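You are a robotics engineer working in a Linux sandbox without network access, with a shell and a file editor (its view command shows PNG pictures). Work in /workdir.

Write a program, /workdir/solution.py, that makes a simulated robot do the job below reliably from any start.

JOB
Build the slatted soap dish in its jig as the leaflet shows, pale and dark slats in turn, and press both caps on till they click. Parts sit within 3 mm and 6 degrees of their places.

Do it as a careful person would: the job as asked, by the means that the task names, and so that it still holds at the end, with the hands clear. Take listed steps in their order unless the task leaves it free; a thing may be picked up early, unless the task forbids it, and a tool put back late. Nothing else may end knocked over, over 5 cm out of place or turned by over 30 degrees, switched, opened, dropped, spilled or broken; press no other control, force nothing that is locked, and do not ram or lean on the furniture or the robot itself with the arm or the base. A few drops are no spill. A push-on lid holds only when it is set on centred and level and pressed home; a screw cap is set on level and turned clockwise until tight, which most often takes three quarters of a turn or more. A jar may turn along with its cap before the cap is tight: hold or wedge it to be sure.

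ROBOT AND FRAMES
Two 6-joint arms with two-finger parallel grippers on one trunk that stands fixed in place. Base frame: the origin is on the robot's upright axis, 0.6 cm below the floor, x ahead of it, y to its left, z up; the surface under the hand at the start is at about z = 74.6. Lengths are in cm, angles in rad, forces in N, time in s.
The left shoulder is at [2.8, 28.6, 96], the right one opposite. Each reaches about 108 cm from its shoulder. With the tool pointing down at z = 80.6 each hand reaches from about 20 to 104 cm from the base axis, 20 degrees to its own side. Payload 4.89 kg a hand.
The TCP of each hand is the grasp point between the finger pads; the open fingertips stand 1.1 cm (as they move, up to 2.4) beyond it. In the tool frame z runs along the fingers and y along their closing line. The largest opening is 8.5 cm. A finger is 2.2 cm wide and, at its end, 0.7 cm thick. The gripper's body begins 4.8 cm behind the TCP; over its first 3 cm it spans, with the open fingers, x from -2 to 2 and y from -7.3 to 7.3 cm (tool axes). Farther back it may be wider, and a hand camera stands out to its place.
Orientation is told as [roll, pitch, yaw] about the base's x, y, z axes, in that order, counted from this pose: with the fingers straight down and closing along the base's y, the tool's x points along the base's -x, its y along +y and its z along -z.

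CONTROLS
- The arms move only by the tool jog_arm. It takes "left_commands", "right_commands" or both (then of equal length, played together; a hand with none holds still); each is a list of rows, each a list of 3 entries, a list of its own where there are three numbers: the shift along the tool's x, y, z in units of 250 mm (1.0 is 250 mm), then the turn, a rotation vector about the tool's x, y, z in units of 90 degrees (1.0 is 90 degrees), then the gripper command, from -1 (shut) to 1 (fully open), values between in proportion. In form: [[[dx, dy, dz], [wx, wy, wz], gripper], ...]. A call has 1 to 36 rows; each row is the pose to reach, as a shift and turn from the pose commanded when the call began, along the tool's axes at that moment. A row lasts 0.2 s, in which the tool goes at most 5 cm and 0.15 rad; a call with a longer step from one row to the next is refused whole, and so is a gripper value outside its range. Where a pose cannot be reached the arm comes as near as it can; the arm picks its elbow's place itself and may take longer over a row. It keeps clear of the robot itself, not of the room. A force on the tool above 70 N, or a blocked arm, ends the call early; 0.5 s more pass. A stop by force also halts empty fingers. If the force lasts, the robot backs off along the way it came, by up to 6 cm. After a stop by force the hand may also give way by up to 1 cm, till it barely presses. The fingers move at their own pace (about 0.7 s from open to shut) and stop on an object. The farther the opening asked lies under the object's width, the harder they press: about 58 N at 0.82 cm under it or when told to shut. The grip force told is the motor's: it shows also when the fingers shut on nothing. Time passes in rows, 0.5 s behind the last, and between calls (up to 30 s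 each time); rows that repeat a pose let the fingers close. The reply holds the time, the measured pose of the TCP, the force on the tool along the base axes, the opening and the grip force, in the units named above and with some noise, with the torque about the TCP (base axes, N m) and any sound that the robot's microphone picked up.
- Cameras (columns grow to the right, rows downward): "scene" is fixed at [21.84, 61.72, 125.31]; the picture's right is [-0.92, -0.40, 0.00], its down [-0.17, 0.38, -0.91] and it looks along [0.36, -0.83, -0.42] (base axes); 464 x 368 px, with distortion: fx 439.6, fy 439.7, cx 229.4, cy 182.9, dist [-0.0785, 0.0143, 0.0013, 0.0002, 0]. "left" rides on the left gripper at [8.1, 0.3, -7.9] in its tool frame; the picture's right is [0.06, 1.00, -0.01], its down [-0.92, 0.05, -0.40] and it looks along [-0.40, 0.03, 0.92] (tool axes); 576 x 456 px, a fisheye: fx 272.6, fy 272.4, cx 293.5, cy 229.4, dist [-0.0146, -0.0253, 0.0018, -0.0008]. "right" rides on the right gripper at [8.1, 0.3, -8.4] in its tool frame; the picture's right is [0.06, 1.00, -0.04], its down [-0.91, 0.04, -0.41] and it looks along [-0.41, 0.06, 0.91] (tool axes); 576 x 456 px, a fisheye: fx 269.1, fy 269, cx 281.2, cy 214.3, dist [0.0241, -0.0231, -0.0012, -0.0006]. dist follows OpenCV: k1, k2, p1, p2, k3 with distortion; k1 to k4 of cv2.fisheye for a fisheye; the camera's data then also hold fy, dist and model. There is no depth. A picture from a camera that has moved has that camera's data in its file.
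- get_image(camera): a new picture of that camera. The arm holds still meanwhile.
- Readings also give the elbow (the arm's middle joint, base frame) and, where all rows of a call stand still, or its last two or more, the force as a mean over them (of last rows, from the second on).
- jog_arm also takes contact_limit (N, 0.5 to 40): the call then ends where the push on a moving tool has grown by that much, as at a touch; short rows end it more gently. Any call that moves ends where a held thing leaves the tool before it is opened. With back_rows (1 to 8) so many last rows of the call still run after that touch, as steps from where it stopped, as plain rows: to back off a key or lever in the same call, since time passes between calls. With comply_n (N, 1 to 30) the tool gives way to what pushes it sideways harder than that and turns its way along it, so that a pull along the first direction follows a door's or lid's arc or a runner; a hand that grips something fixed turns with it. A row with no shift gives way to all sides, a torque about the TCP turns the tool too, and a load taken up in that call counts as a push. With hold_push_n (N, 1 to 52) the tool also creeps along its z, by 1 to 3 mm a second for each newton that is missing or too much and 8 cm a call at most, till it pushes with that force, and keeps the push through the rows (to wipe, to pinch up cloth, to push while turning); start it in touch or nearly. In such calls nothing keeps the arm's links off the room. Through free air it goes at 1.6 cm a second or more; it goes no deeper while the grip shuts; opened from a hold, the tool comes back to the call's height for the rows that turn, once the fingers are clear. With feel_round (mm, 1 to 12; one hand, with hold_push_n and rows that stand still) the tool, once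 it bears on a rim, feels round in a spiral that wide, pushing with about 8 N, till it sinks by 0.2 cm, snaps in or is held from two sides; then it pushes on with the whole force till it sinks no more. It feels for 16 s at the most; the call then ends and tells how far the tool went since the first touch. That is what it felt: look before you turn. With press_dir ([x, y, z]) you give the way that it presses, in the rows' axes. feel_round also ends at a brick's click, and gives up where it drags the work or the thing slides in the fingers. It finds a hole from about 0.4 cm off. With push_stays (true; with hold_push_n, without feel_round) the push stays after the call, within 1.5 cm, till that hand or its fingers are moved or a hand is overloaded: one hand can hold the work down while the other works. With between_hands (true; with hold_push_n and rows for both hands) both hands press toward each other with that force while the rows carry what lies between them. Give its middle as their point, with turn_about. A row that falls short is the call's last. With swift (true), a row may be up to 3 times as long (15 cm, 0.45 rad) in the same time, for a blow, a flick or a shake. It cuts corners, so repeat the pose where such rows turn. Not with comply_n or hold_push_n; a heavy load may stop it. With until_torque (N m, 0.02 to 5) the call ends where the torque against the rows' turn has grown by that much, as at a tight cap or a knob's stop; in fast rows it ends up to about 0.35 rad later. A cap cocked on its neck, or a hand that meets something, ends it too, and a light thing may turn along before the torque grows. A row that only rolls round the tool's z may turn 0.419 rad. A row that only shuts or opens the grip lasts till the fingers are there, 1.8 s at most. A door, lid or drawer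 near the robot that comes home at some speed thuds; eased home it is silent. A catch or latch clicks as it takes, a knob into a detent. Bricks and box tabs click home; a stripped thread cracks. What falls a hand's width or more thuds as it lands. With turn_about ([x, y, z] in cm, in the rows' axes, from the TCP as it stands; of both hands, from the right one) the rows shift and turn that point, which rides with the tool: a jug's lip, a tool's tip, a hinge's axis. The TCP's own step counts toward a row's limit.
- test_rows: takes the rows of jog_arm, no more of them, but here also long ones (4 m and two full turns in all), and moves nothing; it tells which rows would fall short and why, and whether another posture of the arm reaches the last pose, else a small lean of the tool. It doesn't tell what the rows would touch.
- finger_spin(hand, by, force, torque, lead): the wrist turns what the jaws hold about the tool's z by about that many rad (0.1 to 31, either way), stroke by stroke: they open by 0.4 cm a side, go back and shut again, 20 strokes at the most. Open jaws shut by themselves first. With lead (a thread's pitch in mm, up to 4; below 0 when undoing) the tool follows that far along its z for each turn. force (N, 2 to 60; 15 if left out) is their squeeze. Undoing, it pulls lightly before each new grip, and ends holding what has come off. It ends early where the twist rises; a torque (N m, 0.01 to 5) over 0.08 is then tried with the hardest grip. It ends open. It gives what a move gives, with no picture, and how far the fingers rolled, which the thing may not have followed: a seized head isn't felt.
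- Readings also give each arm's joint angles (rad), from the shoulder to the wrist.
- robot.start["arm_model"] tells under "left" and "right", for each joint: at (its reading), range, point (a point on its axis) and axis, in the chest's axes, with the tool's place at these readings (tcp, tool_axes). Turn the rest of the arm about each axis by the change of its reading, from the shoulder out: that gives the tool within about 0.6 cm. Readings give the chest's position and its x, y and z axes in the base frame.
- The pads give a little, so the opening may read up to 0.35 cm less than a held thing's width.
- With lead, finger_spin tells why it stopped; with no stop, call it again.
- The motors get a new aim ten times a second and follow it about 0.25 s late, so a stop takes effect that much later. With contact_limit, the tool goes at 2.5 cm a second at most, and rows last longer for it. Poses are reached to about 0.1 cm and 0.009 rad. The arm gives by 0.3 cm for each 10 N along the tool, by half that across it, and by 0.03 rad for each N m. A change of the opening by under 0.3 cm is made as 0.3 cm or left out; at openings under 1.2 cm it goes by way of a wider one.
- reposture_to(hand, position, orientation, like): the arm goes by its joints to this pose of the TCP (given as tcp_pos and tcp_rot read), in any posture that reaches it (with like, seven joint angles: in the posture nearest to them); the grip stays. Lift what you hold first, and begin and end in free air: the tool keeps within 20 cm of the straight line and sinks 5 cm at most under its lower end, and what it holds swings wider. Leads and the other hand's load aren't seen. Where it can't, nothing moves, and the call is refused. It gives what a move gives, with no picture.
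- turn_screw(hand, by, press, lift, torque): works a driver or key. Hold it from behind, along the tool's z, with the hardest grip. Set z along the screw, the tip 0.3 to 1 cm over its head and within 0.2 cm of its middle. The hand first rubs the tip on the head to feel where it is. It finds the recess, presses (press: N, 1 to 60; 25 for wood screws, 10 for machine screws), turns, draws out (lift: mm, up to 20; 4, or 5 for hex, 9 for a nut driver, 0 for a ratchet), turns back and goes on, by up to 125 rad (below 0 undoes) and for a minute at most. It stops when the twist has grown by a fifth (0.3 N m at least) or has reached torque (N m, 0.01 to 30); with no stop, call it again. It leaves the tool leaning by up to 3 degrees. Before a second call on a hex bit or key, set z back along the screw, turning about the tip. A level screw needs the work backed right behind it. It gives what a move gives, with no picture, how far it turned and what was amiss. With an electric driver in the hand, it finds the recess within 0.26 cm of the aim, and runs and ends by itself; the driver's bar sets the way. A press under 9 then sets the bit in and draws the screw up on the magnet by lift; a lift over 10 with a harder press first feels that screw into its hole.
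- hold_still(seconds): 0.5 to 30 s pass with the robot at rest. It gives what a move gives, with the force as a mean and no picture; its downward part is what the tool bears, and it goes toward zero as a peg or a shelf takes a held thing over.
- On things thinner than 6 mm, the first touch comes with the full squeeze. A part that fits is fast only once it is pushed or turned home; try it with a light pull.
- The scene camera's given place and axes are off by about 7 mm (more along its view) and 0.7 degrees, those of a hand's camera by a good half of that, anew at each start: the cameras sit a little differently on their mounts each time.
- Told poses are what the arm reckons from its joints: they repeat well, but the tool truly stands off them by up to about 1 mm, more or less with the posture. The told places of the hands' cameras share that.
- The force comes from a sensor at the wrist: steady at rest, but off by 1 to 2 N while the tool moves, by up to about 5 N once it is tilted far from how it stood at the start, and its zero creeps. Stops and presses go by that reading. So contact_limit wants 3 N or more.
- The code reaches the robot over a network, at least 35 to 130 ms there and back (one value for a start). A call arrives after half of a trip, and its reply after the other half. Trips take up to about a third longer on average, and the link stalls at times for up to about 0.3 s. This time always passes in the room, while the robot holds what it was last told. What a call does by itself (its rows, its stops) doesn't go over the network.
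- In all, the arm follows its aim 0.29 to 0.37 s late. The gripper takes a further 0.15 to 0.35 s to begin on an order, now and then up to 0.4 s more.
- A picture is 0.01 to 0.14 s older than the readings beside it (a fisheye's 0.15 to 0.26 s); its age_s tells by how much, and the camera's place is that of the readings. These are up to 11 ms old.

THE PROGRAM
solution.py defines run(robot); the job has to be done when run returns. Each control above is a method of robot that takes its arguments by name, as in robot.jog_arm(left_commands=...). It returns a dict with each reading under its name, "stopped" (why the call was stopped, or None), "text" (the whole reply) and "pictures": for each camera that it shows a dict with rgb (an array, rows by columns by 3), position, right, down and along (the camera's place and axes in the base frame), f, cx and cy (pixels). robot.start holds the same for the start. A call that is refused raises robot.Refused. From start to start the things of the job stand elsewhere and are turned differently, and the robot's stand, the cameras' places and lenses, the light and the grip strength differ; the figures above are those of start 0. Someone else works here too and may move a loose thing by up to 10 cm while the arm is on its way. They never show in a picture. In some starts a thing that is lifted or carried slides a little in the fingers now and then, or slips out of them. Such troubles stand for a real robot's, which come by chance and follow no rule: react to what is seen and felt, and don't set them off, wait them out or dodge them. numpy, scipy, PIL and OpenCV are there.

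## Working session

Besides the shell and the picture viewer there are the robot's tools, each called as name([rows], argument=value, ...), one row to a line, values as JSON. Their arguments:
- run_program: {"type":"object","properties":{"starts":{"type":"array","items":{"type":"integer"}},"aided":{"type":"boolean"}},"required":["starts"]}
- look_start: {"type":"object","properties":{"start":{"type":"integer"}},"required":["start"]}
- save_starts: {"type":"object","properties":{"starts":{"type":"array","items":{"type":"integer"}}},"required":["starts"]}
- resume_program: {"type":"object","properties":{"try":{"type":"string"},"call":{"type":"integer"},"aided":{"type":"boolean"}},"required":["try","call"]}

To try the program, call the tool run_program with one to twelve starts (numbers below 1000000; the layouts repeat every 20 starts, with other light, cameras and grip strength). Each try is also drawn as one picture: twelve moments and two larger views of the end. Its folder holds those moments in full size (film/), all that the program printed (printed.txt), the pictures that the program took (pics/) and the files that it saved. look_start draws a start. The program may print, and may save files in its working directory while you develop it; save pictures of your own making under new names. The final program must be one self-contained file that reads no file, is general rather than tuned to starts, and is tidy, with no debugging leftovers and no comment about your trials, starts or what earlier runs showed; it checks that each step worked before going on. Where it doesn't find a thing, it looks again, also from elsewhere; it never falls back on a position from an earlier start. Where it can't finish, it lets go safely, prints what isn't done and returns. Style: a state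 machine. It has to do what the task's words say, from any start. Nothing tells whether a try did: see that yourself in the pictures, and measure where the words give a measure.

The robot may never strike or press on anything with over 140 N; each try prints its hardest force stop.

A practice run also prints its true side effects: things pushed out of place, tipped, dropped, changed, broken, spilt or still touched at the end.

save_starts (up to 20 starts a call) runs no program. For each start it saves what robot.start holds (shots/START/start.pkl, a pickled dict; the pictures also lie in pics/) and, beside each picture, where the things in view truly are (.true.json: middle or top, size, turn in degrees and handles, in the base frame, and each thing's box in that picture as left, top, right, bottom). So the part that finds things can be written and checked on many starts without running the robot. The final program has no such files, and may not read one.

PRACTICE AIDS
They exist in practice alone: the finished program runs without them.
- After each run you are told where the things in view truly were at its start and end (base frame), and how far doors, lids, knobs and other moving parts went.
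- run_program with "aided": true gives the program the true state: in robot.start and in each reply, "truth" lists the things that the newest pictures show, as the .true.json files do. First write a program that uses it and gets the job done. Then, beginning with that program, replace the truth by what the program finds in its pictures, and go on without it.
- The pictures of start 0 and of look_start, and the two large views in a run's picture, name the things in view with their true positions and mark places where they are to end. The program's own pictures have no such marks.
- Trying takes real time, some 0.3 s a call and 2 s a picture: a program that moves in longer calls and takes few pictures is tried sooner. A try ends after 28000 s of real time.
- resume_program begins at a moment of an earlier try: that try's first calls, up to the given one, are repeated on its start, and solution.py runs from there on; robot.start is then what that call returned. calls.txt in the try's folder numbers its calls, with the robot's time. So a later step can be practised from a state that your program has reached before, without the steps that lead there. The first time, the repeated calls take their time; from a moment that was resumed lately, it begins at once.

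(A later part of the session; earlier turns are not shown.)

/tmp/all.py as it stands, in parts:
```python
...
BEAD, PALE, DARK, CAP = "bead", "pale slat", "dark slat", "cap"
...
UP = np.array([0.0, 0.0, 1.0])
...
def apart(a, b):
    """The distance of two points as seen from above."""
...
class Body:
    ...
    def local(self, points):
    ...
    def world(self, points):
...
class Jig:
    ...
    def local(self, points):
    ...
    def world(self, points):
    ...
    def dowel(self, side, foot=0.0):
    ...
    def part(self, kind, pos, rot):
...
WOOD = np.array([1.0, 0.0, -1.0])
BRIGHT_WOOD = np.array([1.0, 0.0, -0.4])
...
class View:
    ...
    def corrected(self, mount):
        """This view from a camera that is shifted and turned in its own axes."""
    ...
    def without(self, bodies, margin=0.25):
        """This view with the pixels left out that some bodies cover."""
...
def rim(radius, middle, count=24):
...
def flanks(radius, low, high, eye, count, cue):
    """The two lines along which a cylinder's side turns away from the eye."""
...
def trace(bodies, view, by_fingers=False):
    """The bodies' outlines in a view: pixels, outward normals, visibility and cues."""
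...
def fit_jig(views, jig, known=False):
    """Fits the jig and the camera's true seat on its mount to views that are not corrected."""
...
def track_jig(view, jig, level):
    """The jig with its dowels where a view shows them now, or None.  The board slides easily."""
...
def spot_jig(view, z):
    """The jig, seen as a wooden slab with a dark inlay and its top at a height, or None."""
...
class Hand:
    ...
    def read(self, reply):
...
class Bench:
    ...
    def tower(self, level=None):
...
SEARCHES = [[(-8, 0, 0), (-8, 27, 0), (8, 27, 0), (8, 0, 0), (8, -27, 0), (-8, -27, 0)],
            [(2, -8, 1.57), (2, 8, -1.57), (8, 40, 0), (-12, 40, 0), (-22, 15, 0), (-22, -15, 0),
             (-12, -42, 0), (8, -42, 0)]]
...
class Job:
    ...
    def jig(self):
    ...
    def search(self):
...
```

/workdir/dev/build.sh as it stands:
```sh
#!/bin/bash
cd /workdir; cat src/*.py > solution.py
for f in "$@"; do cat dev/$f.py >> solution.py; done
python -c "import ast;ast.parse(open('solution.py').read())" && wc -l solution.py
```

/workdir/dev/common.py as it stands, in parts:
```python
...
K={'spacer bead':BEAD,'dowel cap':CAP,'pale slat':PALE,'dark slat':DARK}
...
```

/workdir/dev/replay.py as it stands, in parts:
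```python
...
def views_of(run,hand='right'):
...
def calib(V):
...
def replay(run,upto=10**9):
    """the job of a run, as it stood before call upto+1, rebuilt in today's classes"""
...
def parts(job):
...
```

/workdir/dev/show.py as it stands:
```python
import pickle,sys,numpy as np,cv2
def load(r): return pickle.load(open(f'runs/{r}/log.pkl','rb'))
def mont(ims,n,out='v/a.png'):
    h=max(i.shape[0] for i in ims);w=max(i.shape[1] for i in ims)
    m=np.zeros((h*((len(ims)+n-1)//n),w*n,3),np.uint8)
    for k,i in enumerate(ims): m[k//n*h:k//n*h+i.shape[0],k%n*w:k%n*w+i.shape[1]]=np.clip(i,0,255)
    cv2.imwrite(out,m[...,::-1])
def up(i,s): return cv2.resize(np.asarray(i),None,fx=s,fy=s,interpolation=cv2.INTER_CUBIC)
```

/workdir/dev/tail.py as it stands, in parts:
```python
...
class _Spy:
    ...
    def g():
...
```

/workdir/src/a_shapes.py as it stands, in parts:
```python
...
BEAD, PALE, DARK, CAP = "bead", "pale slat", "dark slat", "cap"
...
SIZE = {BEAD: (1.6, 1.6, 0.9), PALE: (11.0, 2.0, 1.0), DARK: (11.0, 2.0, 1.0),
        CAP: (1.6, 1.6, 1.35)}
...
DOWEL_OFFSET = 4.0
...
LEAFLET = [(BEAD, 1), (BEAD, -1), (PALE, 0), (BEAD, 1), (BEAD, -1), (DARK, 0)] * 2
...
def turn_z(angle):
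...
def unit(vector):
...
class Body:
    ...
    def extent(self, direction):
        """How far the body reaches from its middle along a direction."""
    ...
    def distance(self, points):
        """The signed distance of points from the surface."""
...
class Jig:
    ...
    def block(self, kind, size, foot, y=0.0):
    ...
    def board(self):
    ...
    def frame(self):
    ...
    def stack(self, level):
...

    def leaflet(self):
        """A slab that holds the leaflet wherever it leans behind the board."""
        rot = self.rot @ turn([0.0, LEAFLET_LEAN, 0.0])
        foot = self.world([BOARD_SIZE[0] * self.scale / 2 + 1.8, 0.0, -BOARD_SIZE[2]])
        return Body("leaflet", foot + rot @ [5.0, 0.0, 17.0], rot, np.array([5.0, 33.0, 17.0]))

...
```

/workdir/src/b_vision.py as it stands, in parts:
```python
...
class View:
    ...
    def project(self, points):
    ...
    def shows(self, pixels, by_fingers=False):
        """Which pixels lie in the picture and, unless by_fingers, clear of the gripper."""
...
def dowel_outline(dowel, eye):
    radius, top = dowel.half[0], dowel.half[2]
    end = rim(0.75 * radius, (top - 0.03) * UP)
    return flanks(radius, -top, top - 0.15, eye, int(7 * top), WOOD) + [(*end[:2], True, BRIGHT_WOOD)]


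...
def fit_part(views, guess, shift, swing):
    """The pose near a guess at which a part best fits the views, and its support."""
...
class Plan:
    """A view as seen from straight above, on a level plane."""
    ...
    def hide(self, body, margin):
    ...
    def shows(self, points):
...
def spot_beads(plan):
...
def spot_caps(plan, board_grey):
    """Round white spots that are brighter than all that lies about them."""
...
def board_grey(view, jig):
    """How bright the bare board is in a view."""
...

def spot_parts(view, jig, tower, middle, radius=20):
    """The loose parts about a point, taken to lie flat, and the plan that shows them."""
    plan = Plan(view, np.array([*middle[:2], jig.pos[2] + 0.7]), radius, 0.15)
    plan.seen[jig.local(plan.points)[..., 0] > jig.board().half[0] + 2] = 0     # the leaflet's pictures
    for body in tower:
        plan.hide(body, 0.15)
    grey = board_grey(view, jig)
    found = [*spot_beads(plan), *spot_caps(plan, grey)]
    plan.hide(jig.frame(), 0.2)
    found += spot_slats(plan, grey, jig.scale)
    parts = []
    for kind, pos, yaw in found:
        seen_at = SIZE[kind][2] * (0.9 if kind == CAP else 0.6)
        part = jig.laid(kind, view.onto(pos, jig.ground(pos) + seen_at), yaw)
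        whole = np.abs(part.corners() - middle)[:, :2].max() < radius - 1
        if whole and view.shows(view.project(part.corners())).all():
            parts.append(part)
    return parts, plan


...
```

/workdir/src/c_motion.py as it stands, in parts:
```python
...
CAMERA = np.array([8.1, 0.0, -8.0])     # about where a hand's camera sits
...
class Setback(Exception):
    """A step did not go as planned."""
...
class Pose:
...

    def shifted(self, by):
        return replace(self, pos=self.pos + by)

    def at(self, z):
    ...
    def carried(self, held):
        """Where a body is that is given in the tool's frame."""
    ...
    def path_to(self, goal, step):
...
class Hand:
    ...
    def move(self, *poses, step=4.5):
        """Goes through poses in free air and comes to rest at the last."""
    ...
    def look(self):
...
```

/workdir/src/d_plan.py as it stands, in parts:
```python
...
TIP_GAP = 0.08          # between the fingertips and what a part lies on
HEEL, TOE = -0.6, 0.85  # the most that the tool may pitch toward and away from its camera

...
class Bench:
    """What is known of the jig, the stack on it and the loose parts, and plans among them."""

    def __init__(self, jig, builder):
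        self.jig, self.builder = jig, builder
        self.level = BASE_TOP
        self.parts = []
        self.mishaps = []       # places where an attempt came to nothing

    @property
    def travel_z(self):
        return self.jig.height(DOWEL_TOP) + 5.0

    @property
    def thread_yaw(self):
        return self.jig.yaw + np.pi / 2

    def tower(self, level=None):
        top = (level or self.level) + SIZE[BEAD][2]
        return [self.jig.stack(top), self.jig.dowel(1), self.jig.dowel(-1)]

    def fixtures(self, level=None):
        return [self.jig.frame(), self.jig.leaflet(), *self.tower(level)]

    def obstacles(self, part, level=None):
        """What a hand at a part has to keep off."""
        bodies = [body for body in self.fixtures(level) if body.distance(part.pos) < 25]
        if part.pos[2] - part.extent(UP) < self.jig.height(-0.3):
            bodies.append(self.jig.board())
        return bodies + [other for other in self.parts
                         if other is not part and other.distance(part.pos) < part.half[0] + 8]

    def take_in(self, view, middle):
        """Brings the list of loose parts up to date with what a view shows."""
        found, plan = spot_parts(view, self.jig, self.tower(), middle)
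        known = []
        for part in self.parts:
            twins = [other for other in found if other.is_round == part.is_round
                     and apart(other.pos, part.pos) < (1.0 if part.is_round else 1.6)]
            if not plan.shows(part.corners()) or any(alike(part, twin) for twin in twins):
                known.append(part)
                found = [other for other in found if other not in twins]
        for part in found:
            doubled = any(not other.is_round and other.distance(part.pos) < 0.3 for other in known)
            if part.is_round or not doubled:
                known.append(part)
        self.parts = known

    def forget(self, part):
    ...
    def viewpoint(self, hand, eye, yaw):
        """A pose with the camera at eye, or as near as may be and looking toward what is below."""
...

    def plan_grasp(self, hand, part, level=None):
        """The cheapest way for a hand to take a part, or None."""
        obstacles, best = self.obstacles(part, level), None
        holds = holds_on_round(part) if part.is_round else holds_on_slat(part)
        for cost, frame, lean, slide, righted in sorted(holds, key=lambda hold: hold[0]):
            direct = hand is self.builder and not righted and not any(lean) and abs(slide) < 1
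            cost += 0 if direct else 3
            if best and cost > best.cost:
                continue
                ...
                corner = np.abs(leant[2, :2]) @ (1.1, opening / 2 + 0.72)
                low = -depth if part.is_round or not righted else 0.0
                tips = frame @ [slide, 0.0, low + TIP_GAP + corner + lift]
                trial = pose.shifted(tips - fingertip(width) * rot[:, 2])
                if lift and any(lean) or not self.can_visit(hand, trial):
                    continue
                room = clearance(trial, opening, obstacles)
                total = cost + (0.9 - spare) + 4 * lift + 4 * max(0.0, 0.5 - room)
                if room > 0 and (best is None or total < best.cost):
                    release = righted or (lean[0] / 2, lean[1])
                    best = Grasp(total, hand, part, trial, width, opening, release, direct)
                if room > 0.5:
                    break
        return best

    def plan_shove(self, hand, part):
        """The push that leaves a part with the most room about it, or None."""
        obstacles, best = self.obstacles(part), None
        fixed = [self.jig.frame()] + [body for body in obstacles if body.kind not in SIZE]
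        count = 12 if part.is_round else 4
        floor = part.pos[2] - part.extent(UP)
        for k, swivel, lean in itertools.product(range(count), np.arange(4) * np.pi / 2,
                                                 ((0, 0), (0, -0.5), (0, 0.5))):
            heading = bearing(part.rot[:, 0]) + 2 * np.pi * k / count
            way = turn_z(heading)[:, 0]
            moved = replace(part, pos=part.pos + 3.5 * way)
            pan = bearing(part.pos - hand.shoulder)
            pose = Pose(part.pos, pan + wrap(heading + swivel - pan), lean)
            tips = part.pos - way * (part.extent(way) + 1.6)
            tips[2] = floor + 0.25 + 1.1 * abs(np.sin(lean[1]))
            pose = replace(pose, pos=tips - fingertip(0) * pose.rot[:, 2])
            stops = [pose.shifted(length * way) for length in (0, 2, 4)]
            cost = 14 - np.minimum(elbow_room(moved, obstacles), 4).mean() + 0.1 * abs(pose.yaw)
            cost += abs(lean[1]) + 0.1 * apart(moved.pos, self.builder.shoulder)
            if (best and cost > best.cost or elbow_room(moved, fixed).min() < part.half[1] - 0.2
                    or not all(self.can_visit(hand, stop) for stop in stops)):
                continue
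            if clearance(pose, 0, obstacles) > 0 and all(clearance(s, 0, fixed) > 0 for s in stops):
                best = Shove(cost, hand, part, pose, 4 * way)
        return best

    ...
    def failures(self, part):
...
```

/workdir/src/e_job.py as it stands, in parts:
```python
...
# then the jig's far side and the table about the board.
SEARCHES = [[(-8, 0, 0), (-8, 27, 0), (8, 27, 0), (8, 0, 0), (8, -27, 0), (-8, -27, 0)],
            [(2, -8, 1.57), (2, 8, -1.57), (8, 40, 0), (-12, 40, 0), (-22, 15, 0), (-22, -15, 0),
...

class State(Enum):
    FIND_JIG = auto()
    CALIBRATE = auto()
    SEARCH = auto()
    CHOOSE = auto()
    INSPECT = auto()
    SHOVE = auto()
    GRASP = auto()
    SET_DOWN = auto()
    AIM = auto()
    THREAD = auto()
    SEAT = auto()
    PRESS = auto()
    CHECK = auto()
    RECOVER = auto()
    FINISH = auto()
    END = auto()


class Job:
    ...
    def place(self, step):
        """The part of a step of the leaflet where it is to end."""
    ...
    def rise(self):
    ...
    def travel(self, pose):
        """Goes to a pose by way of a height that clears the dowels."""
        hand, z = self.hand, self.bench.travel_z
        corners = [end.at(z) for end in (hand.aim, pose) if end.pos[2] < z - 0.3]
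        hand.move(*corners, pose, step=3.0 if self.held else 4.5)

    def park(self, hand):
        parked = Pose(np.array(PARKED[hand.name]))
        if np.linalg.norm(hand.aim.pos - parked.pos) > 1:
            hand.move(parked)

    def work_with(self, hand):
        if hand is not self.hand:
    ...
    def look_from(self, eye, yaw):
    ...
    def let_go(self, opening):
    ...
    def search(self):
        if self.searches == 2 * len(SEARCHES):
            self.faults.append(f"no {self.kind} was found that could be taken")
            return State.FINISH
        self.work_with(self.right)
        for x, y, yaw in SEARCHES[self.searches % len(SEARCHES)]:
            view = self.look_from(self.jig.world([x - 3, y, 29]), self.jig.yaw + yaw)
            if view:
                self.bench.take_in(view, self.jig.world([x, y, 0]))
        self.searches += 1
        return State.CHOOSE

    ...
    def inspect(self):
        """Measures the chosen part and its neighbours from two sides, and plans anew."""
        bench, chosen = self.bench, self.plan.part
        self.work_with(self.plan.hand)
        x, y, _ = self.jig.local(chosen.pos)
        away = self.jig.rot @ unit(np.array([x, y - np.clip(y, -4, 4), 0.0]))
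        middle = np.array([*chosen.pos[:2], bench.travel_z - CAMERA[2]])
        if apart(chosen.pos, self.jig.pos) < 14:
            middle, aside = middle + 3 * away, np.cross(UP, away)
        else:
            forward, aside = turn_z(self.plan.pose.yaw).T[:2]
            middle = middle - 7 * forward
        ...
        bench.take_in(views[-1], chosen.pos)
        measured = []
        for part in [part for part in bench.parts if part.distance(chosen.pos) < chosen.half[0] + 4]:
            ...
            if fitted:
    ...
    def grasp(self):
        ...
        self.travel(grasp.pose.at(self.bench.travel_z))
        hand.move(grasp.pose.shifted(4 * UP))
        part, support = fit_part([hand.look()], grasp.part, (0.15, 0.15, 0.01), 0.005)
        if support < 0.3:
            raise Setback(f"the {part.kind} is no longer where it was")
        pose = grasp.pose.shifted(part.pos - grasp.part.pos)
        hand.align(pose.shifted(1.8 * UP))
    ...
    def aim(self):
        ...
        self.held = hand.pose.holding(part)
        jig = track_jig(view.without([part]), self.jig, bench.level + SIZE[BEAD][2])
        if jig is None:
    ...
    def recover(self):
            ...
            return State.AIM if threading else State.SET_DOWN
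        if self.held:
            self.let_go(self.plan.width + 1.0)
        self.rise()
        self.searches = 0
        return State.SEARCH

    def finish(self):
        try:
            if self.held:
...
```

View /workdir/v/a.png

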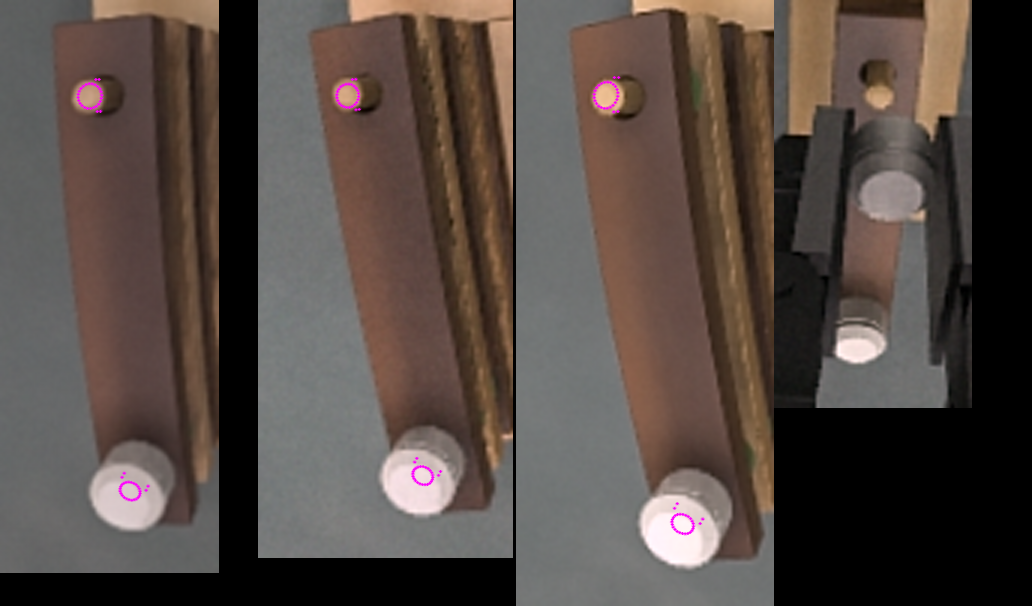

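```bash
cd /workdir; cat > dev/t16.py <<'EOF'
from replay import *
import common
data=[]
for run in ('011_start24','011_start21','011_start22','011_start33','011_start20'):
    V=views_of(run);j,m=calib(V)
    import re
    steps=[int(re.search(r' s(\d+) ',l).group(1)) for l in open(f'runs/{run}/trace.txt') if ' aim->' in l and 'left the tool' not in l and 'not in the fingers' not in l]
    A=[v.corrected(m) for v in V if v.st=='aim'];assert len(A)==len(steps)
    data.append((run,j,A,steps))
for rr,dz in((0.75,0.03),(0.82,0.04),(0.88,0.05),(0.95,0.07)):
    def dowel_outline(dowel, eye):
        radius, top = dowel.half[0], dowel.half[2]
        end = rim(rr * radius, (top - dz) * UP)
        return flanks(radius, -top, top - 0.15, eye, int(7 * top), WOOD) + [(*end[:2], True, BRIGHT_WOOD)]
    common.dowel_outline=dowel_outline
    old=common.fit_edges;sup=[]
    def fe(*a):
        r=old(*a);sup.append(round(r[1],2));return r
    common.fit_edges=fe
    print(rr)
    for run,j,A,steps in data:
        S=[];X=[]
        for v,s in zip(A,steps):
            lv=1.6+1.9*((s-1)//3)+0.9
            cover=[j.part(CAP,j.dowel(1).pos+5*j.scale*UP,np.eye(3))] if s==14 else []
            r=track_jig(v.without(cover),j,lv);S.append(sup[-1]);X.append(r.shifts if r else np.zeros(4))
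        S=np.array(S);X=np.array(X);st=np.array(steps)
        print('  ',run,[round(S[(st-1)//3==k].mean(),2) for k in range(5) if ((st-1)//3==k).any()],X[st<7].mean(0).round(2),X[-1].round(2),X[st==13].round(2)[:1])
    common.fit_edges=old
EOF
python dev/t16.py | sed 's/np.float64//g'
```

```text
Traceback (most recent call last):
  File "/workdir/dev/t16.py", line 8, in <module>
    A=[v.corrected(m) for v in V if v.st=='aim'];assert len(A)==len(steps)
                                                        ^^^^^^^^^^^^^^^^^^
AssertionError
```

```bash
cd /workdir; cat >> dev/replay.py <<'EOF'
def step_at(run,i):
    import re
    L=[(int(m.group(1)),int(m.group(2))) for m in (re.match(r'#(\d+) t\d+ s(\d+) ',l) for l in open(f'runs/{run}/trace.txt')) if m]
    return [s for n,s in L if n<=i][-1]
EOF
python - <<'EOF'
import re
s=open('/workdir/dev/t16.py').read()
s=re.sub(r"    steps=\[int.*\n.*\n","    A=[v.corrected(m) for v in V if v.st=='aim' and v.eye[2]<j.pos[2]+25];steps=[step_at(run,v.i) for v in A]\n",s)
open('/workdir/dev/t16.py','w').write(s)
EOF
python dev/t16.py | sed 's/np.float64//g'
```

```text
0.75
   011_start24 [(0.6), (0.5), (0.52), (0.55), (0.32)] [ 0.05 -0.03  0.03 -0.03] [ 0.    0.   -0.01  0.  ] [[-0.   -0.08  0.03 -0.05]]
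   011_start21 [(0.43), (0.52), (0.46), (0.63), (0.43)] [ 0.04 -0.02 -0.   -0.03] [0.   0.   0.01 0.  ] [[ 0.02 -0.06 -0.01 -0.05]]
   011_start22 [(0.6), (0.53), (0.66), (0.47), (0.5)] [ 0.02 -0.04  0.02 -0.03] [ 0.    0.    0.03 -0.02] [[ 0.03 -0.02  0.05 -0.02]]
   011_start33 [(0.5), (0.54), (0.61), (0.58), (0.43)] [ 0.02 -0.07  0.04 -0.04] [ 0.05 -0.07  0.01 -0.05] [[ 0.05 -0.07  0.01 -0.05]]
   011_start20 [(0.49), (0.58), (0.66)] [ 0.05 -0.02 -0.    0.01] [ 0.   -0.05 -0.   -0.06] []
0.82
   011_start24 [(0.61), (0.61), (0.67), (0.66), (0.55)] [ 0.04 -0.05  0.02 -0.03] [0.   0.   0.02 0.01] [[-0.02 -0.1  -0.01 -0.05]]
   011_start21 [(0.56), (0.55), (0.59), (0.66), (0.64)] [ 0.02 -0.05 -0.01 -0.04] [ 0.    0.    0.01 -0.01] [[ 0.02 -0.09  0.   -0.07]]
   011_start22 [(0.63), (0.66), (0.69), (0.62), (0.51)] [ 0.   -0.06 -0.03 -0.02] [ 0.    0.   -0.01  0.01] [[ 0.02 -0.04 -0.01 -0.02]]
   011_start33 [(0.55), (0.6), (0.65), (0.67), (0.56)] [ 0.   -0.09  0.02 -0.04] [ 0.05 -0.11  0.   -0.05] [[ 0.05 -0.11  0.   -0.05]]
   011_start20 [(0.61), (0.63), (0.64)] [ 0.04 -0.03  0.    0.01] [-0.02 -0.08 -0.06 -0.06] []
0.88
   011_start24 [(0.65), (0.72), (0.77), (0.78), (0.84)] [ 0.03 -0.06  0.01 -0.03] [0.   0.   0.02 0.01] [[-0.02 -0.1  -0.01 -0.05]]
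   011_start21 [(0.67), (0.67), (0.73), (0.74), (0.88)] [ 0.01 -0.06 -0.01 -0.04] [ 0.    0.    0.01 -0.02] [[ 0.02 -0.1   0.01 -0.08]]
   011_start22 [(0.8), (0.81), (0.85), (0.82), (0.8)] [ 0.   -0.06 -0.03 -0.02] [ 0.    0.   -0.01  0.02] [[ 0.02 -0.05 -0.01 -0.03]]
   011_start33 [(0.62), (0.63), (0.72), (0.75), (0.79)] [-0.   -0.09 -0.   -0.04] [ 0.04 -0.13  0.01 -0.06] [[ 0.04 -0.13  0.01 -0.06]]
   011_start20 [(0.77), (0.78), (0.78)] [ 0.04 -0.03  0.01  0.01] [-0.03 -0.1  -0.07 -0.06] []
0.95
   011_start24 [(0.67), (0.74), (0.77), (0.81), (0.97)] [ 0.03 -0.05  0.01 -0.03] [0.   0.   0.03 0.01] [[-0.01 -0.09 -0.01 -0.06]]
   011_start21 [(0.72), (0.71), (0.77), (0.76), (0.96)] [ 0.01 -0.05 -0.01 -0.04] [ 0.    0.    0.02 -0.02] [[ 0.03 -0.09  0.02 -0.08]]
   011_start22 [(0.86), (0.86), (0.91), (0.87), (0.94)] [ 0.01 -0.04 -0.02 -0.02] [0.   0.   0.   0.02] [[ 0.02 -0.04  0.   -0.03]]
   011_start33 [(0.62), (0.62), (0.72), (0.74), (0.91)] [ 0.   -0.08 -0.01 -0.04] [ 0.04 -0.12  0.01 -0.06] [[ 0.04 -0.12  0.01 -0.06]]
   011_start20 [(0.84), (0.84), (0.84)] [ 0.05 -0.01  0.02  0.01] [-0.02 -0.09 -0.07 -0.06] []
```

```bash
cd /workdir; cat > dev/t17.py <<'EOF'
from replay import *
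import common
from multiprocessing import Pool
def one(a):
    run,rr,dz=a
    def dowel_outline(dowel, eye):
        radius, top = dowel.half[0], dowel.half[2]
        end = rim(rr * radius, (top - dz) * UP)
        return flanks(radius, -top, top - 0.15, eye, int(7 * top), WOOD) + [(*end[:2], True, BRIGHT_WOOD)]
    common.dowel_outline=dowel_outline
    V=views_of(run)
    C=[v for v in V if v.st in('find_jig','calibrate')]
    j=fit_jig(C[:4],spot_jig(C[3],76.0))[0]
    j,m,s=fit_jig(C,j)
    A=[v.corrected(m) for v in V if v.st=='aim' and v.eye[2]<j.pos[2]+25][:6]
    X=[];
    for v in A:
        r=track_jig(v,j,5);X.append(np.concatenate([(j.local(r.dowel(k).pos)-j.local(j.dowel(k).pos))[:2] for k in(1,-1)]))
    t=[t for t in C[-1].truth if 'dowelled' in t['name']][0]
    return f"{run} {rr} {dz} sup {s:.3f} z {j.pos[2]:.2f} sc {j.scale:.3f} sh {j.shifts.round(2)} track-cal {np.mean(X,0).round(2)} err {(j.pos[:2]-t['centre'][:2]).round(2)}"
with Pool(4) as p:
    for l in p.map(one,[(r,*k) for r in ('011_start24','011_start21','011_start22','011_start33','011_start20') for k in ((.75,.03),(.95,.03),(.95,.1),(.95,.17))]): print(l)
EOF
nproc; time python dev/t17.py
```

```text
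2
011_start24 0.75 0.03 sup 0.812 z 74.00 sc 0.953 sh [-0.    0.01 -0.01  0.01] track-cal [ 0.08 -0.04  0.06 -0.03] err [0.03 0.01]
011_start24 0.95 0.03 sup 0.857 z 73.97 sc 0.952 sh [-0.01  0.01 -0.02  0.  ] track-cal [ 0.06 -0.04  0.04 -0.01] err [0.03 0.01]
011_start24 0.95 0.1 sup 0.865 z 74.03 sc 0.952 sh [ 0.    0.01 -0.    0.  ] track-cal [ 0.07 -0.03  0.04 -0.02] err [0.03 0.01]
011_start24 0.95 0.17 sup 0.863 z 74.08 sc 0.952 sh [ 0.01  0.02  0.01 -0.  ] track-cal [ 0.07 -0.03  0.04 -0.02] err [0.02 0.01]
011_start21 0.75 0.03 sup 0.788 z 73.91 sc 0.929 sh [-0.01  0.01 -0.02  0.01] track-cal [ 0.04 -0.02  0.   -0.03] err [0.02 0.01]
011_start21 0.95 0.03 sup 0.799 z 73.89 sc 0.929 sh [-0.01  0.02 -0.01  0.  ] track-cal [ 0.01 -0.04 -0.   -0.01] err [0.03 0.01]
011_start21 0.95 0.1 sup 0.815 z 73.94 sc 0.929 sh [-0.    0.02 -0.    0.  ] track-cal [ 0.02 -0.03 -0.   -0.02] err [0.02 0.01]
011_start21 0.95 0.17 sup 0.818 z 73.98 sc 0.929 sh [ 0.01  0.02  0.01 -0.  ] track-cal [ 0.02 -0.02 -0.   -0.02] err [0.02 0.01]
011_start22 0.75 0.03 sup 0.813 z 74.18 sc 0.994 sh [-0.    0.02  0.    0.  ] track-cal [ 0.04 -0.03  0.03 -0.01] err [-0.06  0.07]
011_start22 0.95 0.03 sup 0.838 z 74.12 sc 0.994 sh [-0.01  0.01 -0.01 -0.01] track-cal [0.04 0.01 0.02 0.03] err [-0.05  0.07]
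011_start22 0.95 0.1 sup 0.850 z 74.17 sc 0.994 sh [ 0.    0.01 -0.   -0.01] track-cal [0.05 0.01 0.02 0.02] err [-0.05  0.07]
011_start22 0.95 0.17 sup 0.852 z 74.23 sc 0.994 sh [ 0.01  0.02  0.01 -0.01] track-cal [0.06 0.01 0.02 0.01] err [-0.06  0.07]
011_start33 0.75 0.03 sup 0.749 z 75.64 sc 0.977 sh [-0.02 -0.01 -0.01  0.03] track-cal [ 0.03 -0.06  0.05 -0.07] err [-0.02 -0.06]
011_start33 0.95 0.03 sup 0.779 z 75.60 sc 0.977 sh [-0.03 -0.01 -0.01  0.02] track-cal [ 0.03 -0.05  0.01 -0.04] err [-0.02 -0.05]
011_start33 0.95 0.1 sup 0.799 z 75.65 sc 0.977 sh [-0.02 -0.   -0.    0.02] track-cal [ 0.03 -0.05  0.01 -0.05] err [-0.02 -0.06]
011_start33 0.95 0.17 sup 0.802 z 75.71 sc 0.976 sh [-0.01 -0.    0.01  0.02] track-cal [ 0.04 -0.04  0.01 -0.05] err [-0.03 -0.06]
011_start20 0.75 0.03 sup 0.755 z 75.37 sc 0.978 sh [-0.    0.01 -0.04 -0.01] track-cal [ 0.05 -0.    0.02  0.04] err [ 0.07 -0.  ]
011_start20 0.95 0.03 sup 0.783 z 75.33 sc 0.978 sh [-0.01  0.   -0.01 -0.01] track-cal [0.05 0.03 0.02 0.05] err [ 0.07 -0.  ]
011_start20 0.95 0.1 sup 0.797 z 75.38 sc 0.978 sh [ 0.    0.01 -0.   -0.01] track-cal [0.05 0.02 0.02 0.05] err [ 0.07 -0.  ]
011_start20 0.95 0.17 sup 0.796 z 75.43 sc 0.978 sh [ 0.01  0.01  0.01 -0.01] track-cal [0.06 0.03 0.02 0.04] err [ 0.06 -0.  ]
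real	0m24.134s
user	0m41.610s
sys	0m4.990s
```

```bash
cd /workdir; sed -i 's/end = rim(0.75 \* radius, (top - 0.03) \* UP)/end = rim(0.95 * radius, (top - 0.1) * UP)/' src/b_vision.py; cat > dev/t18.py <<'EOF'
from replay import *
import common
ims=[]
for run in sys.argv[1:]:
    V=views_of(run);S=[v for v in V if v.st=='search'][:6]
    job=replay(run,S[0].i-2)
    for v in S:
        v=v.corrected(job.right.mount)
        mid=job.jig.world([*SEARCHES[0][[s.i for s in S].index(v.i)][:2],0])
        f,plan=spot_parts(v,job.jig,job.bench.tower(),mid)
        for t in v.truth:
            k=K.get(t['name'])
            if not k or np.abs(np.array(t['centre'])-mid)[:2].max()>19: continue
            ok=any(p.kind==k and apart(p.pos,t['centre'])<1.2 for p in f)
            px=v.project(np.array(t['centre']))
            if not ok and v.shows(px):
                print(run,v.i,k,job.jig.local(np.array(t['centre'])).round(1),t['tilt'],[(p.kind,job.jig.local(p.pos).round(1)) for p in f if apart(p.pos,t['centre'])<5])
                im=np.pad(v.rgb*(1-0.4*v.hidden[...,None]),((70,70),(70,70),(0,0)));x,y=px.astype(int);ims.append(up(im[y:y+140,x:x+140],1.5))
mont(ims,5)
EOF
python dev/t18.py 011_start20 011_start33 011_start36
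```

```text
011_start20 34 pale slat [ -4.8 -13.8   0.6] 0 []
011_start20 34 bead [-7.  11.7  0.5] 0 []
011_start20 36 pale slat [ -4.8 -13.8   0.6] 0 []
011_start20 36 pale slat [  6.4 -11.4   0.6] 0 []
011_start20 38 dark slat [-17.5 -26.    0.5] 9 []
011_start20 38 pale slat [  6.4 -11.4   0.6] 0 []
011_start33 28 bead [-1.  18.6  0.5] 0 []
011_start33 34 bead [-6.5  4.6  0.5] 0 []
011_start33 34 bead [-1.  18.6  0.5] 0 []
011_start33 36 dark slat [ 1.9 -9.9  0.5] 0 []
011_start33 38 pale slat [-14.7 -12.7   0.5] 0 [('bead', array([-10.7, -12.7,   0.4]))]
011_start33 38 dark slat [ 1.9 -9.9  0.5] 0 []
011_start36 28 pale slat [ 8.6 -8.8  0.5] 0 []
011_start36 34 pale slat [-10.5   5.4   0.5] 0 []
011_start36 36 pale slat [ 8.6 -8.8  0.5] 0 []
011_start36 38 pale slat [ 8.6 -8.8  0.5] 0 []
```

View /workdir/v/a.png

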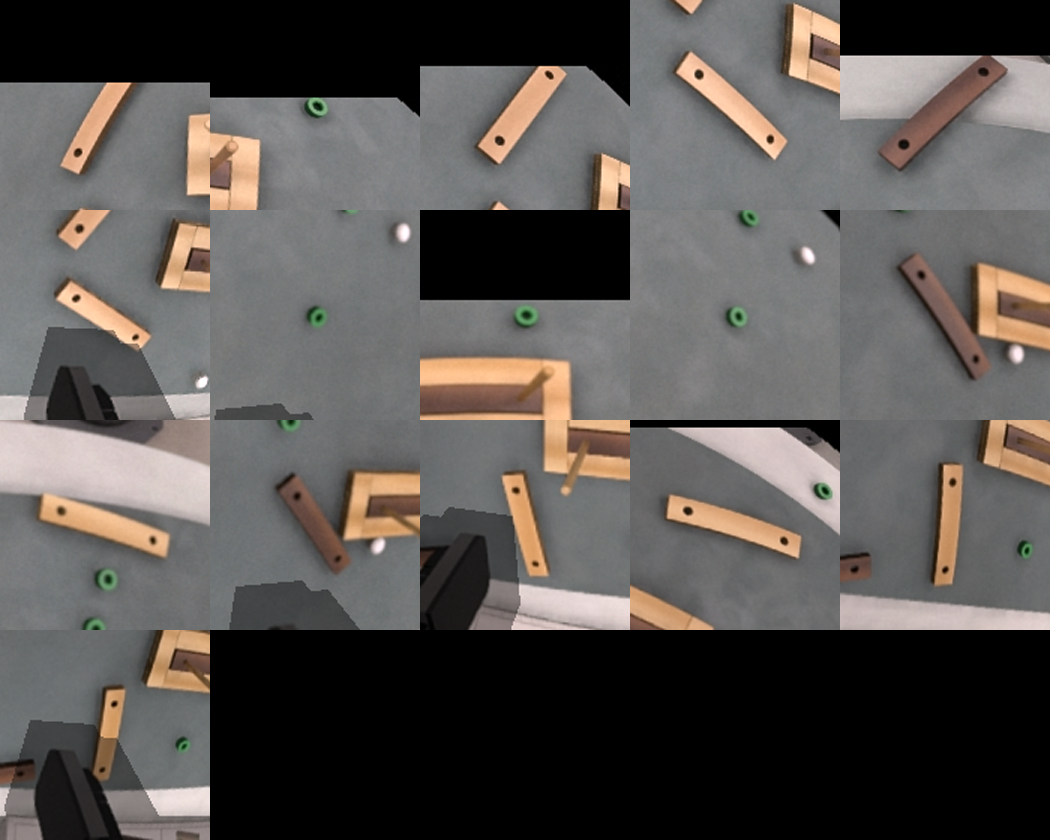

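```bash
cd /workdir; cat > /tmp/p.py <<'EOF'
def sub(f,a,b):
    p='/workdir/src/'+f;s=open(p).read()
    assert s.count(a)==1,(f,a[:60],s.count(a));open(p,'w').write(s.replace(a,b))
def between(f,a,z,b):
    p='/workdir/src/'+f;s=open(p).read()
    assert s.count(a)==1,(f,a[:60],s.count(a));i=s.index(a);j=s.index(z,i);open(p,'w').write(s[:i]+b+s[j:])
EOF
cp /tmp/p.py dev/ed.py; cat > /tmp/e1.py <<'EOF'
import sys;sys.path.insert(0,'/workdir/dev')
from ed import *
A,B,C,D,E='a_shapes.py b_vision.py c_motion.py d_plan.py e_job.py'.split()
sub(A,'''    def leaflet(self):''','''    def column(self, side, level):
        """A block about the beads on a dowel, and about what may sit on the top slat."""
        width, _, height = SIZE[CAP]
        return self.block("column", (width, width, level + height), 0.0, side * DOWEL_OFFSET)

    def tower(self, level):
        return [self.stack(level), self.dowel(1), self.dowel(-1), self.column(1, level), self.column(-1, level)]

    def leaflet(self):''')
between(B,'def spot_parts(','    found += spot_slats','''def spot_parts(view, jig, level, middle, radius=22):
    """The loose parts about a point, taken to lie flat, and the plan that shows them."""
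    plan = Plan(view, np.array([*middle[:2], jig.pos[2] + 0.7]), radius, 0.15)
    plan.seen[jig.local(plan.points)[..., 0] > jig.board().half[0] + 2] = 0     # the leaflet's pictures
    stack, *uprights = jig.tower(level)
    for body in uprights:
        plan.hide(body, 0.15)
    grey = board_grey(view, jig)
    found = [*spot_beads(plan), *spot_caps(plan, grey)]
    for body in (stack, jig.frame()):
        plan.hide(body, 0.2)
''')
between(D,'    def tower(self','    def obstacles','''    def tower(self, level=None):
        return self.jig.tower(level or self.level)

    def fixtures(self, level=None):
        return [self.jig.frame(), self.jig.leaflet(), *self.tower(level)]

    def screened(self, pose, part, level=None):
        """The share of a part that the stack hides from the camera."""
        corners = part.corners()
        rays = corners + np.linspace(0.02, 0.7, 30)[:, None, None] * (pose.eye - corners)
        return np.mean(np.min([body.distance(rays) for body in self.tower(level)], axis=(0, 1)) < 0.1)

''')
sub(D,'spot_parts(view, self.jig, self.tower(), middle)','spot_parts(view, self.jig, self.level, middle)')
sub(D,'''    def plan_grasp(self''','''    def stereo_poses(self, hand, part, yaw):
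        """Two poses, well apart and near a yaw, from which the camera has a part in full view."""
        poses, costs = [], []
        above = np.array([*part.pos[:2], self.travel_z - CAMERA[2]])
        for swivel, x, y in itertools.product((0, 1.5, -1.5), range(-9, 4, 3), range(-9, 10, 3)):
            pose = self.viewpoint(hand, above + turn_z(yaw + swivel) @ [x, y, 0], yaw + swivel)
            if pose:
                rays = (part.corners() - pose.eye) @ pose.rot
                ahead = -rays[:, 0] / rays[:, 2]
                lost = np.mean((ahead < -0.25) | (ahead > 0.62)) + self.screened(pose, part)
                poses.append(pose)
                costs.append(8 * lost + 0.15 * np.linalg.norm(part.pos - pose.eye)
                             + 2 * abs(ahead.mean() - 0.3) + 0.5 * abs(pose.yaw - yaw))
        if len(poses) < 2:
            return []
        eyes, yaws = np.array([pose.eye for pose in poses]), [pose.yaw for pose in poses]
        baselines = np.linalg.norm(np.cross(eyes[:, None] - eyes, unit(eyes - part.pos)), axis=-1)
        totals = np.add.outer(costs, costs) + 0.3 * np.abs(np.subtract.outer(yaws, yaws))
        pair = np.unravel_index(np.argmin(totals - 0.7 * np.minimum(baselines, 10.5)), totals.shape)
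        return sorted((poses[k] for k in pair), key=lambda pose: apart(pose.pos, hand.pose.pos))

    def plan_grasp(self''')
sub(D,'''                if room > 0 and (best is None or total < best.cost):
''','''                total += 2 * (room > 0 and self.screened(trial.shifted(HOVER * UP), part, level) > 0.3)
                if room > 0 and (best is None or total < best.cost):
''')
sub(D,'''HEEL, TOE''' +''' = -0.6, 0.85''','''HOVER = 4.0             # from here the hand looks once more at a part before it takes it
HEEL, TOE = -0.6, 0.85''')
sub(D,'''        for k, swivel, lean in itertools.product(range(count), np.arange(4) * np.pi / 2,
                                                 ((0, 0), (0, -0.5), (0, 0.5))):''','''        for k, swivel, pitch, aside in itertools.product(range(count), np.arange(8) * np.pi / 4,
                                                         (0, -0.5, 0.5), (0, -0.6, 0.6)):''')
sub(D,'''            way = turn_z(heading)[:, 0]
''','''            way, across = turn_z(heading).T[:2]
''')
sub(D,'''- pan), lean)
            tips = part.pos - way * (part.extent(way) + 1.6)
            tips[2] = floor + 0.25 + 1.1 * abs(np.sin(lean[1]))''','''- pan), (0, pitch))
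            tips = part.pos - way * (part.extent(way) + 1.6) + aside * across
            tips[2] = floor + 0.25 + 1.1 * abs(np.sin(pitch))''')
sub(D,'''            cost += abs(lean[1]) + 0.1''','''            cost += abs(pitch) + abs(aside) + abs(np.sin(2 * swivel))
            cost += 0.1''')
sub(C,'''    def shifted(self, by):''','''    @property
    def eye(self):
        return self.pos + self.rot @ CAMERA

    def shifted(self, by):''')
sub(C,'''    @property
    def rot(self):''','''    @functools.cached_property
    def rot(self):''')
between(E,'SEARCHES = ','\n\nclass State','''SEARCHES = [[(-10, 0, 0), (-10, 25, 0), (8, 25, 0), (8, 0, 0), (8, -25, 0), (-10, -25, 0)],
            [(7, -6, 1.57), (7, 6, -1.57), (8, 42, 0), (-13, 42, 0), (-24, 14, 0), (-24, -14, 0),
             (-13, -42, 0), (8, -42, 0)]]
''')
between(E,'''        hand, z = self.hand, self.bench.travel_z
''','''    def park''','''        hand, z = self.hand, self.bench.travel_z
        start, end = (p.at(z) if p.pos[2] < z - 0.3 else p for p in (hand.aim, pose))
        way = [start, end]
        if not all(map(hand.reaches, start.path_to(end, 3.0))):
            nearer = 8 * unit((hand.shoulder - end.pos) * [1, 1, 0])
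            way[1:1] = [start.shifted(nearer), end.shifted(nearer)]
        corners = [corner for corner in way if corner not in (hand.aim, pose)]
        hand.move(*corners, pose, step=3.0 if self.held else 4.5)

''')
sub(E,'''            view = self.look_from(self.jig.world([x - 3, y, 29]), self.jig.yaw + yaw)
            if view:
                self.bench.take_in(view, self.jig.world([x, y, 0]))''','''            middle, yaw = self.jig.world([x, y, 0]), self.jig.yaw + yaw
            view = self.look_from(middle + turn_z(yaw) @ [-5, 0, 32], yaw)
            if view:
                self.bench.take_in(view, middle)''')
between(E,'''        x, y, _ = self.jig.local(chosen.pos)
''','''        measured = []''','''        swivel = (0.0, 0.0, 0.8, -0.8)[bench.failures(chosen) % 4]
        views = []
        for pose in bench.stereo_poses(self.hand, chosen, self.plan.pose.yaw + swivel):
            self.travel(pose)
            views.append(self.hand.look())
        bench.forget(chosen)
        if not views:
            raise Setback(f"the {chosen.kind} cannot be looked at")
        for view in views:
            bench.take_in(view, chosen.pos)
''')
sub(E,'''        jig = track_jig(view.without([part]), self.jig''','''        caps = [self.place(step) for step in range(self.step) if LEAFLET[step][0] == CAP]
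        jig = track_jig(view.without([part, *caps]), self.jig''')
EOF
python /tmp/e1.py; cat dev/t10.py; cat > dev/t19.py <<'EOF'
from replay import *
job=replay('011_start33');parts(job);b=job.bench;print(b.level,job.jig.pos,job.jig.yaw)
for p in b.parts:
    for f in (b.plan_grasp,b.plan_shove):
        t=time.time();g=f(job.right,p);print(p.kind,g and (g.cost,g.pose,getattr(g,'shift',0)),time.time()-t)
    t=time.time();print([(job.jig.local(q.eye),q.yaw,q.lean) for q in b.stereo_poses(job.right,p,0)],time.time()-t)
EOF
python dev/t19.py
```

```text
# plan all layouts offline from the true part poses
from common import *
import re
class R: pass
txt=open('summ.txt').read().split('== start ')[1:]
for blk in txt:
    s=int(blk.split()[0]);r=R();r.start=pickle.load(open(f'shots/{s}/start.pkl','rb'))
    T=[(m[0].strip(),eval(m[1]),eval(m[2]),float(m[3]),float(m[4]),eval(m[5])) for m in re.findall(r'\n   ([a-z ]+) (\[.*?\]) (\[.*?\]) (\S+) (\S+) (\[.*?\])',blk)]
    if not any('board' in t[0] for t in T): continue
    J=[t for t in T if 'board' in t[0]][0];sc=J[2][0]/84
    jig=Jig([*J[1][:2],J[5][0]+.9*sc],np.radians(J[3]+90),sc);H=(Hand(r,'right'),Hand(r,'left'));b=Bench(jig,H[0])
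    for t in T:
        if t[0] in K:
            p=jig.part(K[t[0]],t[1],turn_z(np.radians(t[3])))
            if t[4]>3:
                c=[replace(p,rot=p.rot@turn(np.radians(t[4])*np.array(a))) for a in([0,1,0],[0,-1,0],[1,0,0],[-1,0,0])]
                p=min(c,key=lambda q:abs(q.pos[2]-q.extent(UP)-t[5][0])+max(jig.ground(k)-k[2] for k in q.corners()))
            b.parts.append(p)
    out=[];t0=time.time();n=len(b.parts)
    for kind,side in LEAFLET:
        for _ in range(8):
            m=b.next_move(H,kind)
            if not m: out.append('NONE:'+kind);break
            if isinstance(m,Shove): m.part.pos=m.part.pos+m.shift*0.85;out.append('shove:'+m.part.kind);continue
            b.forget(m.part)
            if m.direct and m.part.kind==kind:
                out.append(f'{m.cost:.1f}');break
            h=m.hand;h.pose=h.aim=m.pose;held=m.pose.holding(m.part);p=b.plan_rest(h,held,m.release)
            out.append(f"[{h.name[0]}:{m.part.kind[:4]} c{m.cost:.1f} l{np.round(m.pose.lean,1)} {'NOREST' if p is None else round(apart(p.pos,m.pose.pos))}]")
            if p: q=p.carried(held);b.parts.append(jig.laid(q.kind,q.pos,p.yaw))
        if side==0: b.level+=1.9
    print(s,n,round(apart(jig.pos,H[0].shoulder)),all(H[0].reaches(Pose(jig.dowel(k).pos,b.thread_yaw).at(b.travel_z)) for k in(1,-1)),' '.join(out),f'{time.time()-t0:.1f}s')
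   cap [ 68.7 -31.2  76.3] [ 3.6 -6.   0.7] 0 0
9.200000000000001 [ 65.266 -25.046  75.645] -0.03751571188824298
cap None 0.37838053703308105
cap (np.float64(19.060714162635065), Pose(pos=array([ 70.415, -28.82 ,  78.57 ]), yaw=np.float64(3.3306690738754696e-16), lean=(0, 0.5)), array([-0., -4.,  0.])) 0.6055762767791748
[(array([ -2.144, -12.244,  22.863]), -1.3877787807814457e-17, (0.0, 0.0)), (array([ 0.404, -0.14 , 22.863]), 1.6653345369377348e-16, (0.0, 0.0))] 0.06110548973083496
```

```bash
cd /workdir; cat > /tmp/e2.py <<'EOF'
import sys;sys.path.insert(0,'/workdir/dev')
from ed import *
A,B,C,D,E='a_shapes.py b_vision.py c_motion.py d_plan.py e_job.py'.split()
sub(E,'''        bench.forget(chosen)
        if not views:
''','''        bench.forget(chosen)
        if not views:
            bench.mishaps.append(chosen.pos)
''')
sub(E,'''        hand.move(grasp.pose.shifted(4 * UP))
        part, support = fit_part([hand.look()], grasp.part, (0.15, 0.15, 0.01), 0.005)
        if support < 0.3:
            raise Setback(f"the {part.kind} is no longer where it was")
''','''        hand.move(grasp.pose.shifted(HOVER * UP))
        part = replace(grasp.part, pos=grasp.part.pos.copy())
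        if self.bench.screened(hand.pose, part) < 0.3:
            part, support = fit_part([hand.look()], part, (0.15, 0.15, 0.01), 0.005)
            if support < 0.3:
                raise Setback(f"the {part.kind} is no longer where it was")
''')
sub(E,'''        if self.held:
            self.let_go(self.plan.width + 1.0)
        self.rise()
        self.searches = 0
''','''        if self.held:
            over_dowel = apart(hand.pose.carried(self.held).pos, self.place(self.step).pos) < 0.5
            self.let_go(self.plan.width + 1.0)
            if over_dowel:
                return State.CHECK if self.kind == BEAD else State.PRESS
        self.rise()
        self.searches = 0
''')
EOF
python /tmp/e2.py; python dev/t10.py
```

```text
0 14 63 True 0.0 0.0 0.0 0.0 0.0 0.0 0.0 0.1 0.1 0.0 2.4 2.8 0.0 0.0 9.5s
1 14 78 True 0.0 0.0 0.0 0.0 0.0 0.0 3.1 [r:bead c3.6 l[ 0.  -0.3] 15] 0.0 0.1 [r:bead c3.6 l[ 0.  -0.3] 10] 0.0 [r:bead c3.6 l[ 0.  -0.3] 10] 0.0 [r:dark c5.5 l[0.  0.4] 14] 0.1 0.0 0.0 14.6s
2 14 77 True 0.0 0.0 0.0 0.0 0.0 0.1 0.0 0.1 0.0 0.0 [r:bead c3.6 l[ 0.  -0.3] 9] 0.0 0.1 0.6 [r:cap c3.6 l[ 0.  -0.3] 7] 0.0 8.5s
3 14 76 True 0.0 0.0 0.1 0.0 0.0 0.1 0.0 [r:bead c3.6 l[ 0.  -0.3] 7] 0.0 0.1 [r:bead c3.6 l[ 0.  -0.3] 10] 0.0 [l:bead c3.0 l[0. 0.] 16] 0.0 0.1 0.1 [r:cap c3.6 l[ 0.  -0.3] 9] 0.0 4.6s
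6 14 79 True 0.0 0.0 shove:bead [r:bead c6.2 l[0.  0.5] 9] 0.1 0.3 0.6 0.0 0.0 0.0 0.0 [r:bead c3.6 l[ 0.  -0.3] 9] 0.0 [r:bead c3.6 l[ 0.  -0.3] 9] 0.0 0.2 0.0 0.1 18.3s
8 14 71 True 0.0 0.0 0.0 0.0 0.1 0.2 0.0 0.0 0.0 0.7 [r:bead c3.6 l[ 0.  -0.3] 4] 0.0 0.1 0.7 [r:cap c3.6 l[ 0.  -0.3] 7] 0.0 6.8s
9 14 75 True 0.1 0.0 0.0 0.0 0.0 0.1 0.0 0.0 0.1 [r:bead c3.6 l[ 0.  -0.3] 7] 0.0 [r:bead c4.1 l[ 0.  -0.5] 12] 0.0 0.1 0.0 [r:cap c3.6 l[ 0.  -0.3] 5] 0.0 4.6s
10 14 73 True 0.0 0.0 0.1 0.0 0.0 0.2 0.0 0.0 [r:pale c6.9 l[0.2 0. ] 5] 0.0 0.0 [r:bead c3.6 l[ 0.  -0.3] 8] 0.0 0.2 0.0 0.0 9.5s
11 14 71 True 0.0 0.0 0.1 0.0 0.0 0.1 0.0 0.0 0.1 0.0 [r:bead c3.6 l[ 0.  -0.3] 10] 0.0 0.1 0.0 [r:cap c3.6 l[ 0.  -0.3] 5] 0.0 2.8s
12 14 82 True 0.0 0.0 0.0 0.0 0.1 0.0 0.0 0.1 [r:pale c3.8 l[-0.1  0. ] 8] 0.0 [r:bead c3.6 l[ 0.  -0.3] 9] 0.0 [r:bead c3.6 l[ 0.  -0.3] 8] 0.0 [r:dark c3.8 l[-0.1  0. ] 7] 0.0 0.0 [r:cap c3.6 l[ 0.  -0.3] 13] 0.1 7.3s
13 14 62 True 0.1 0.0 0.3 0.0 0.0 [r:cap c3.9 l[0. 0.] 7] 2.1 0.0 0.0 0.1 0.0 0.0 0.0 0.0 0.0 5.4s
14 14 63 True 0.0 0.0 0.1 0.0 0.0 0.1 0.0 0.0 0.0 0.0 0.0 0.0 0.0 0.0 2.5s
15 13 75 True 0.0 0.0 0.0 0.0 0.0 0.1 0.0 0.0 0.0 1.5 0.0 0.1 0.1 NONE:cap 8.4s
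17 14 73 True 0.0 0.0 0.0 0.0 0.0 0.0 0.0 0.0 [r:pale c5.0 l[0. 0.] 6] 0.0 0.0 [r:bead c3.6 l[ 0.  -0.3] 11] 0.0 0.0 0.0 0.0 5.1s
18 14 80 True 0.1 0.0 0.0 0.0 0.0 0.1 0.0 0.0 0.0 2.4 [r:bead c4.1 l[ 0.  -0.5] 12] 0.0 [r:dark c3.8 l[0.1 0. ] 4] 0.0 0.1 [r:cap c3.6 l[ 0.  -0.3] 15] 0.0 5.2s
19 14 76 True 0.0 0.0 0.0 0.0 0.0 0.1 0.0 0.0 0.0 0.0 [r:bead c3.6 l[ 0.  -0.3] 5] 0.0 0.1 0.0 [r:cap c3.6 l[ 0.  -0.3] 9] 0.0 3.2s
```

```bash
cd /workdir; dev/build.sh tail; python -m pyflakes solution.py 2>&1 | head
```

```text
1696 solution.py
python3.13: No module named pyflakes
```

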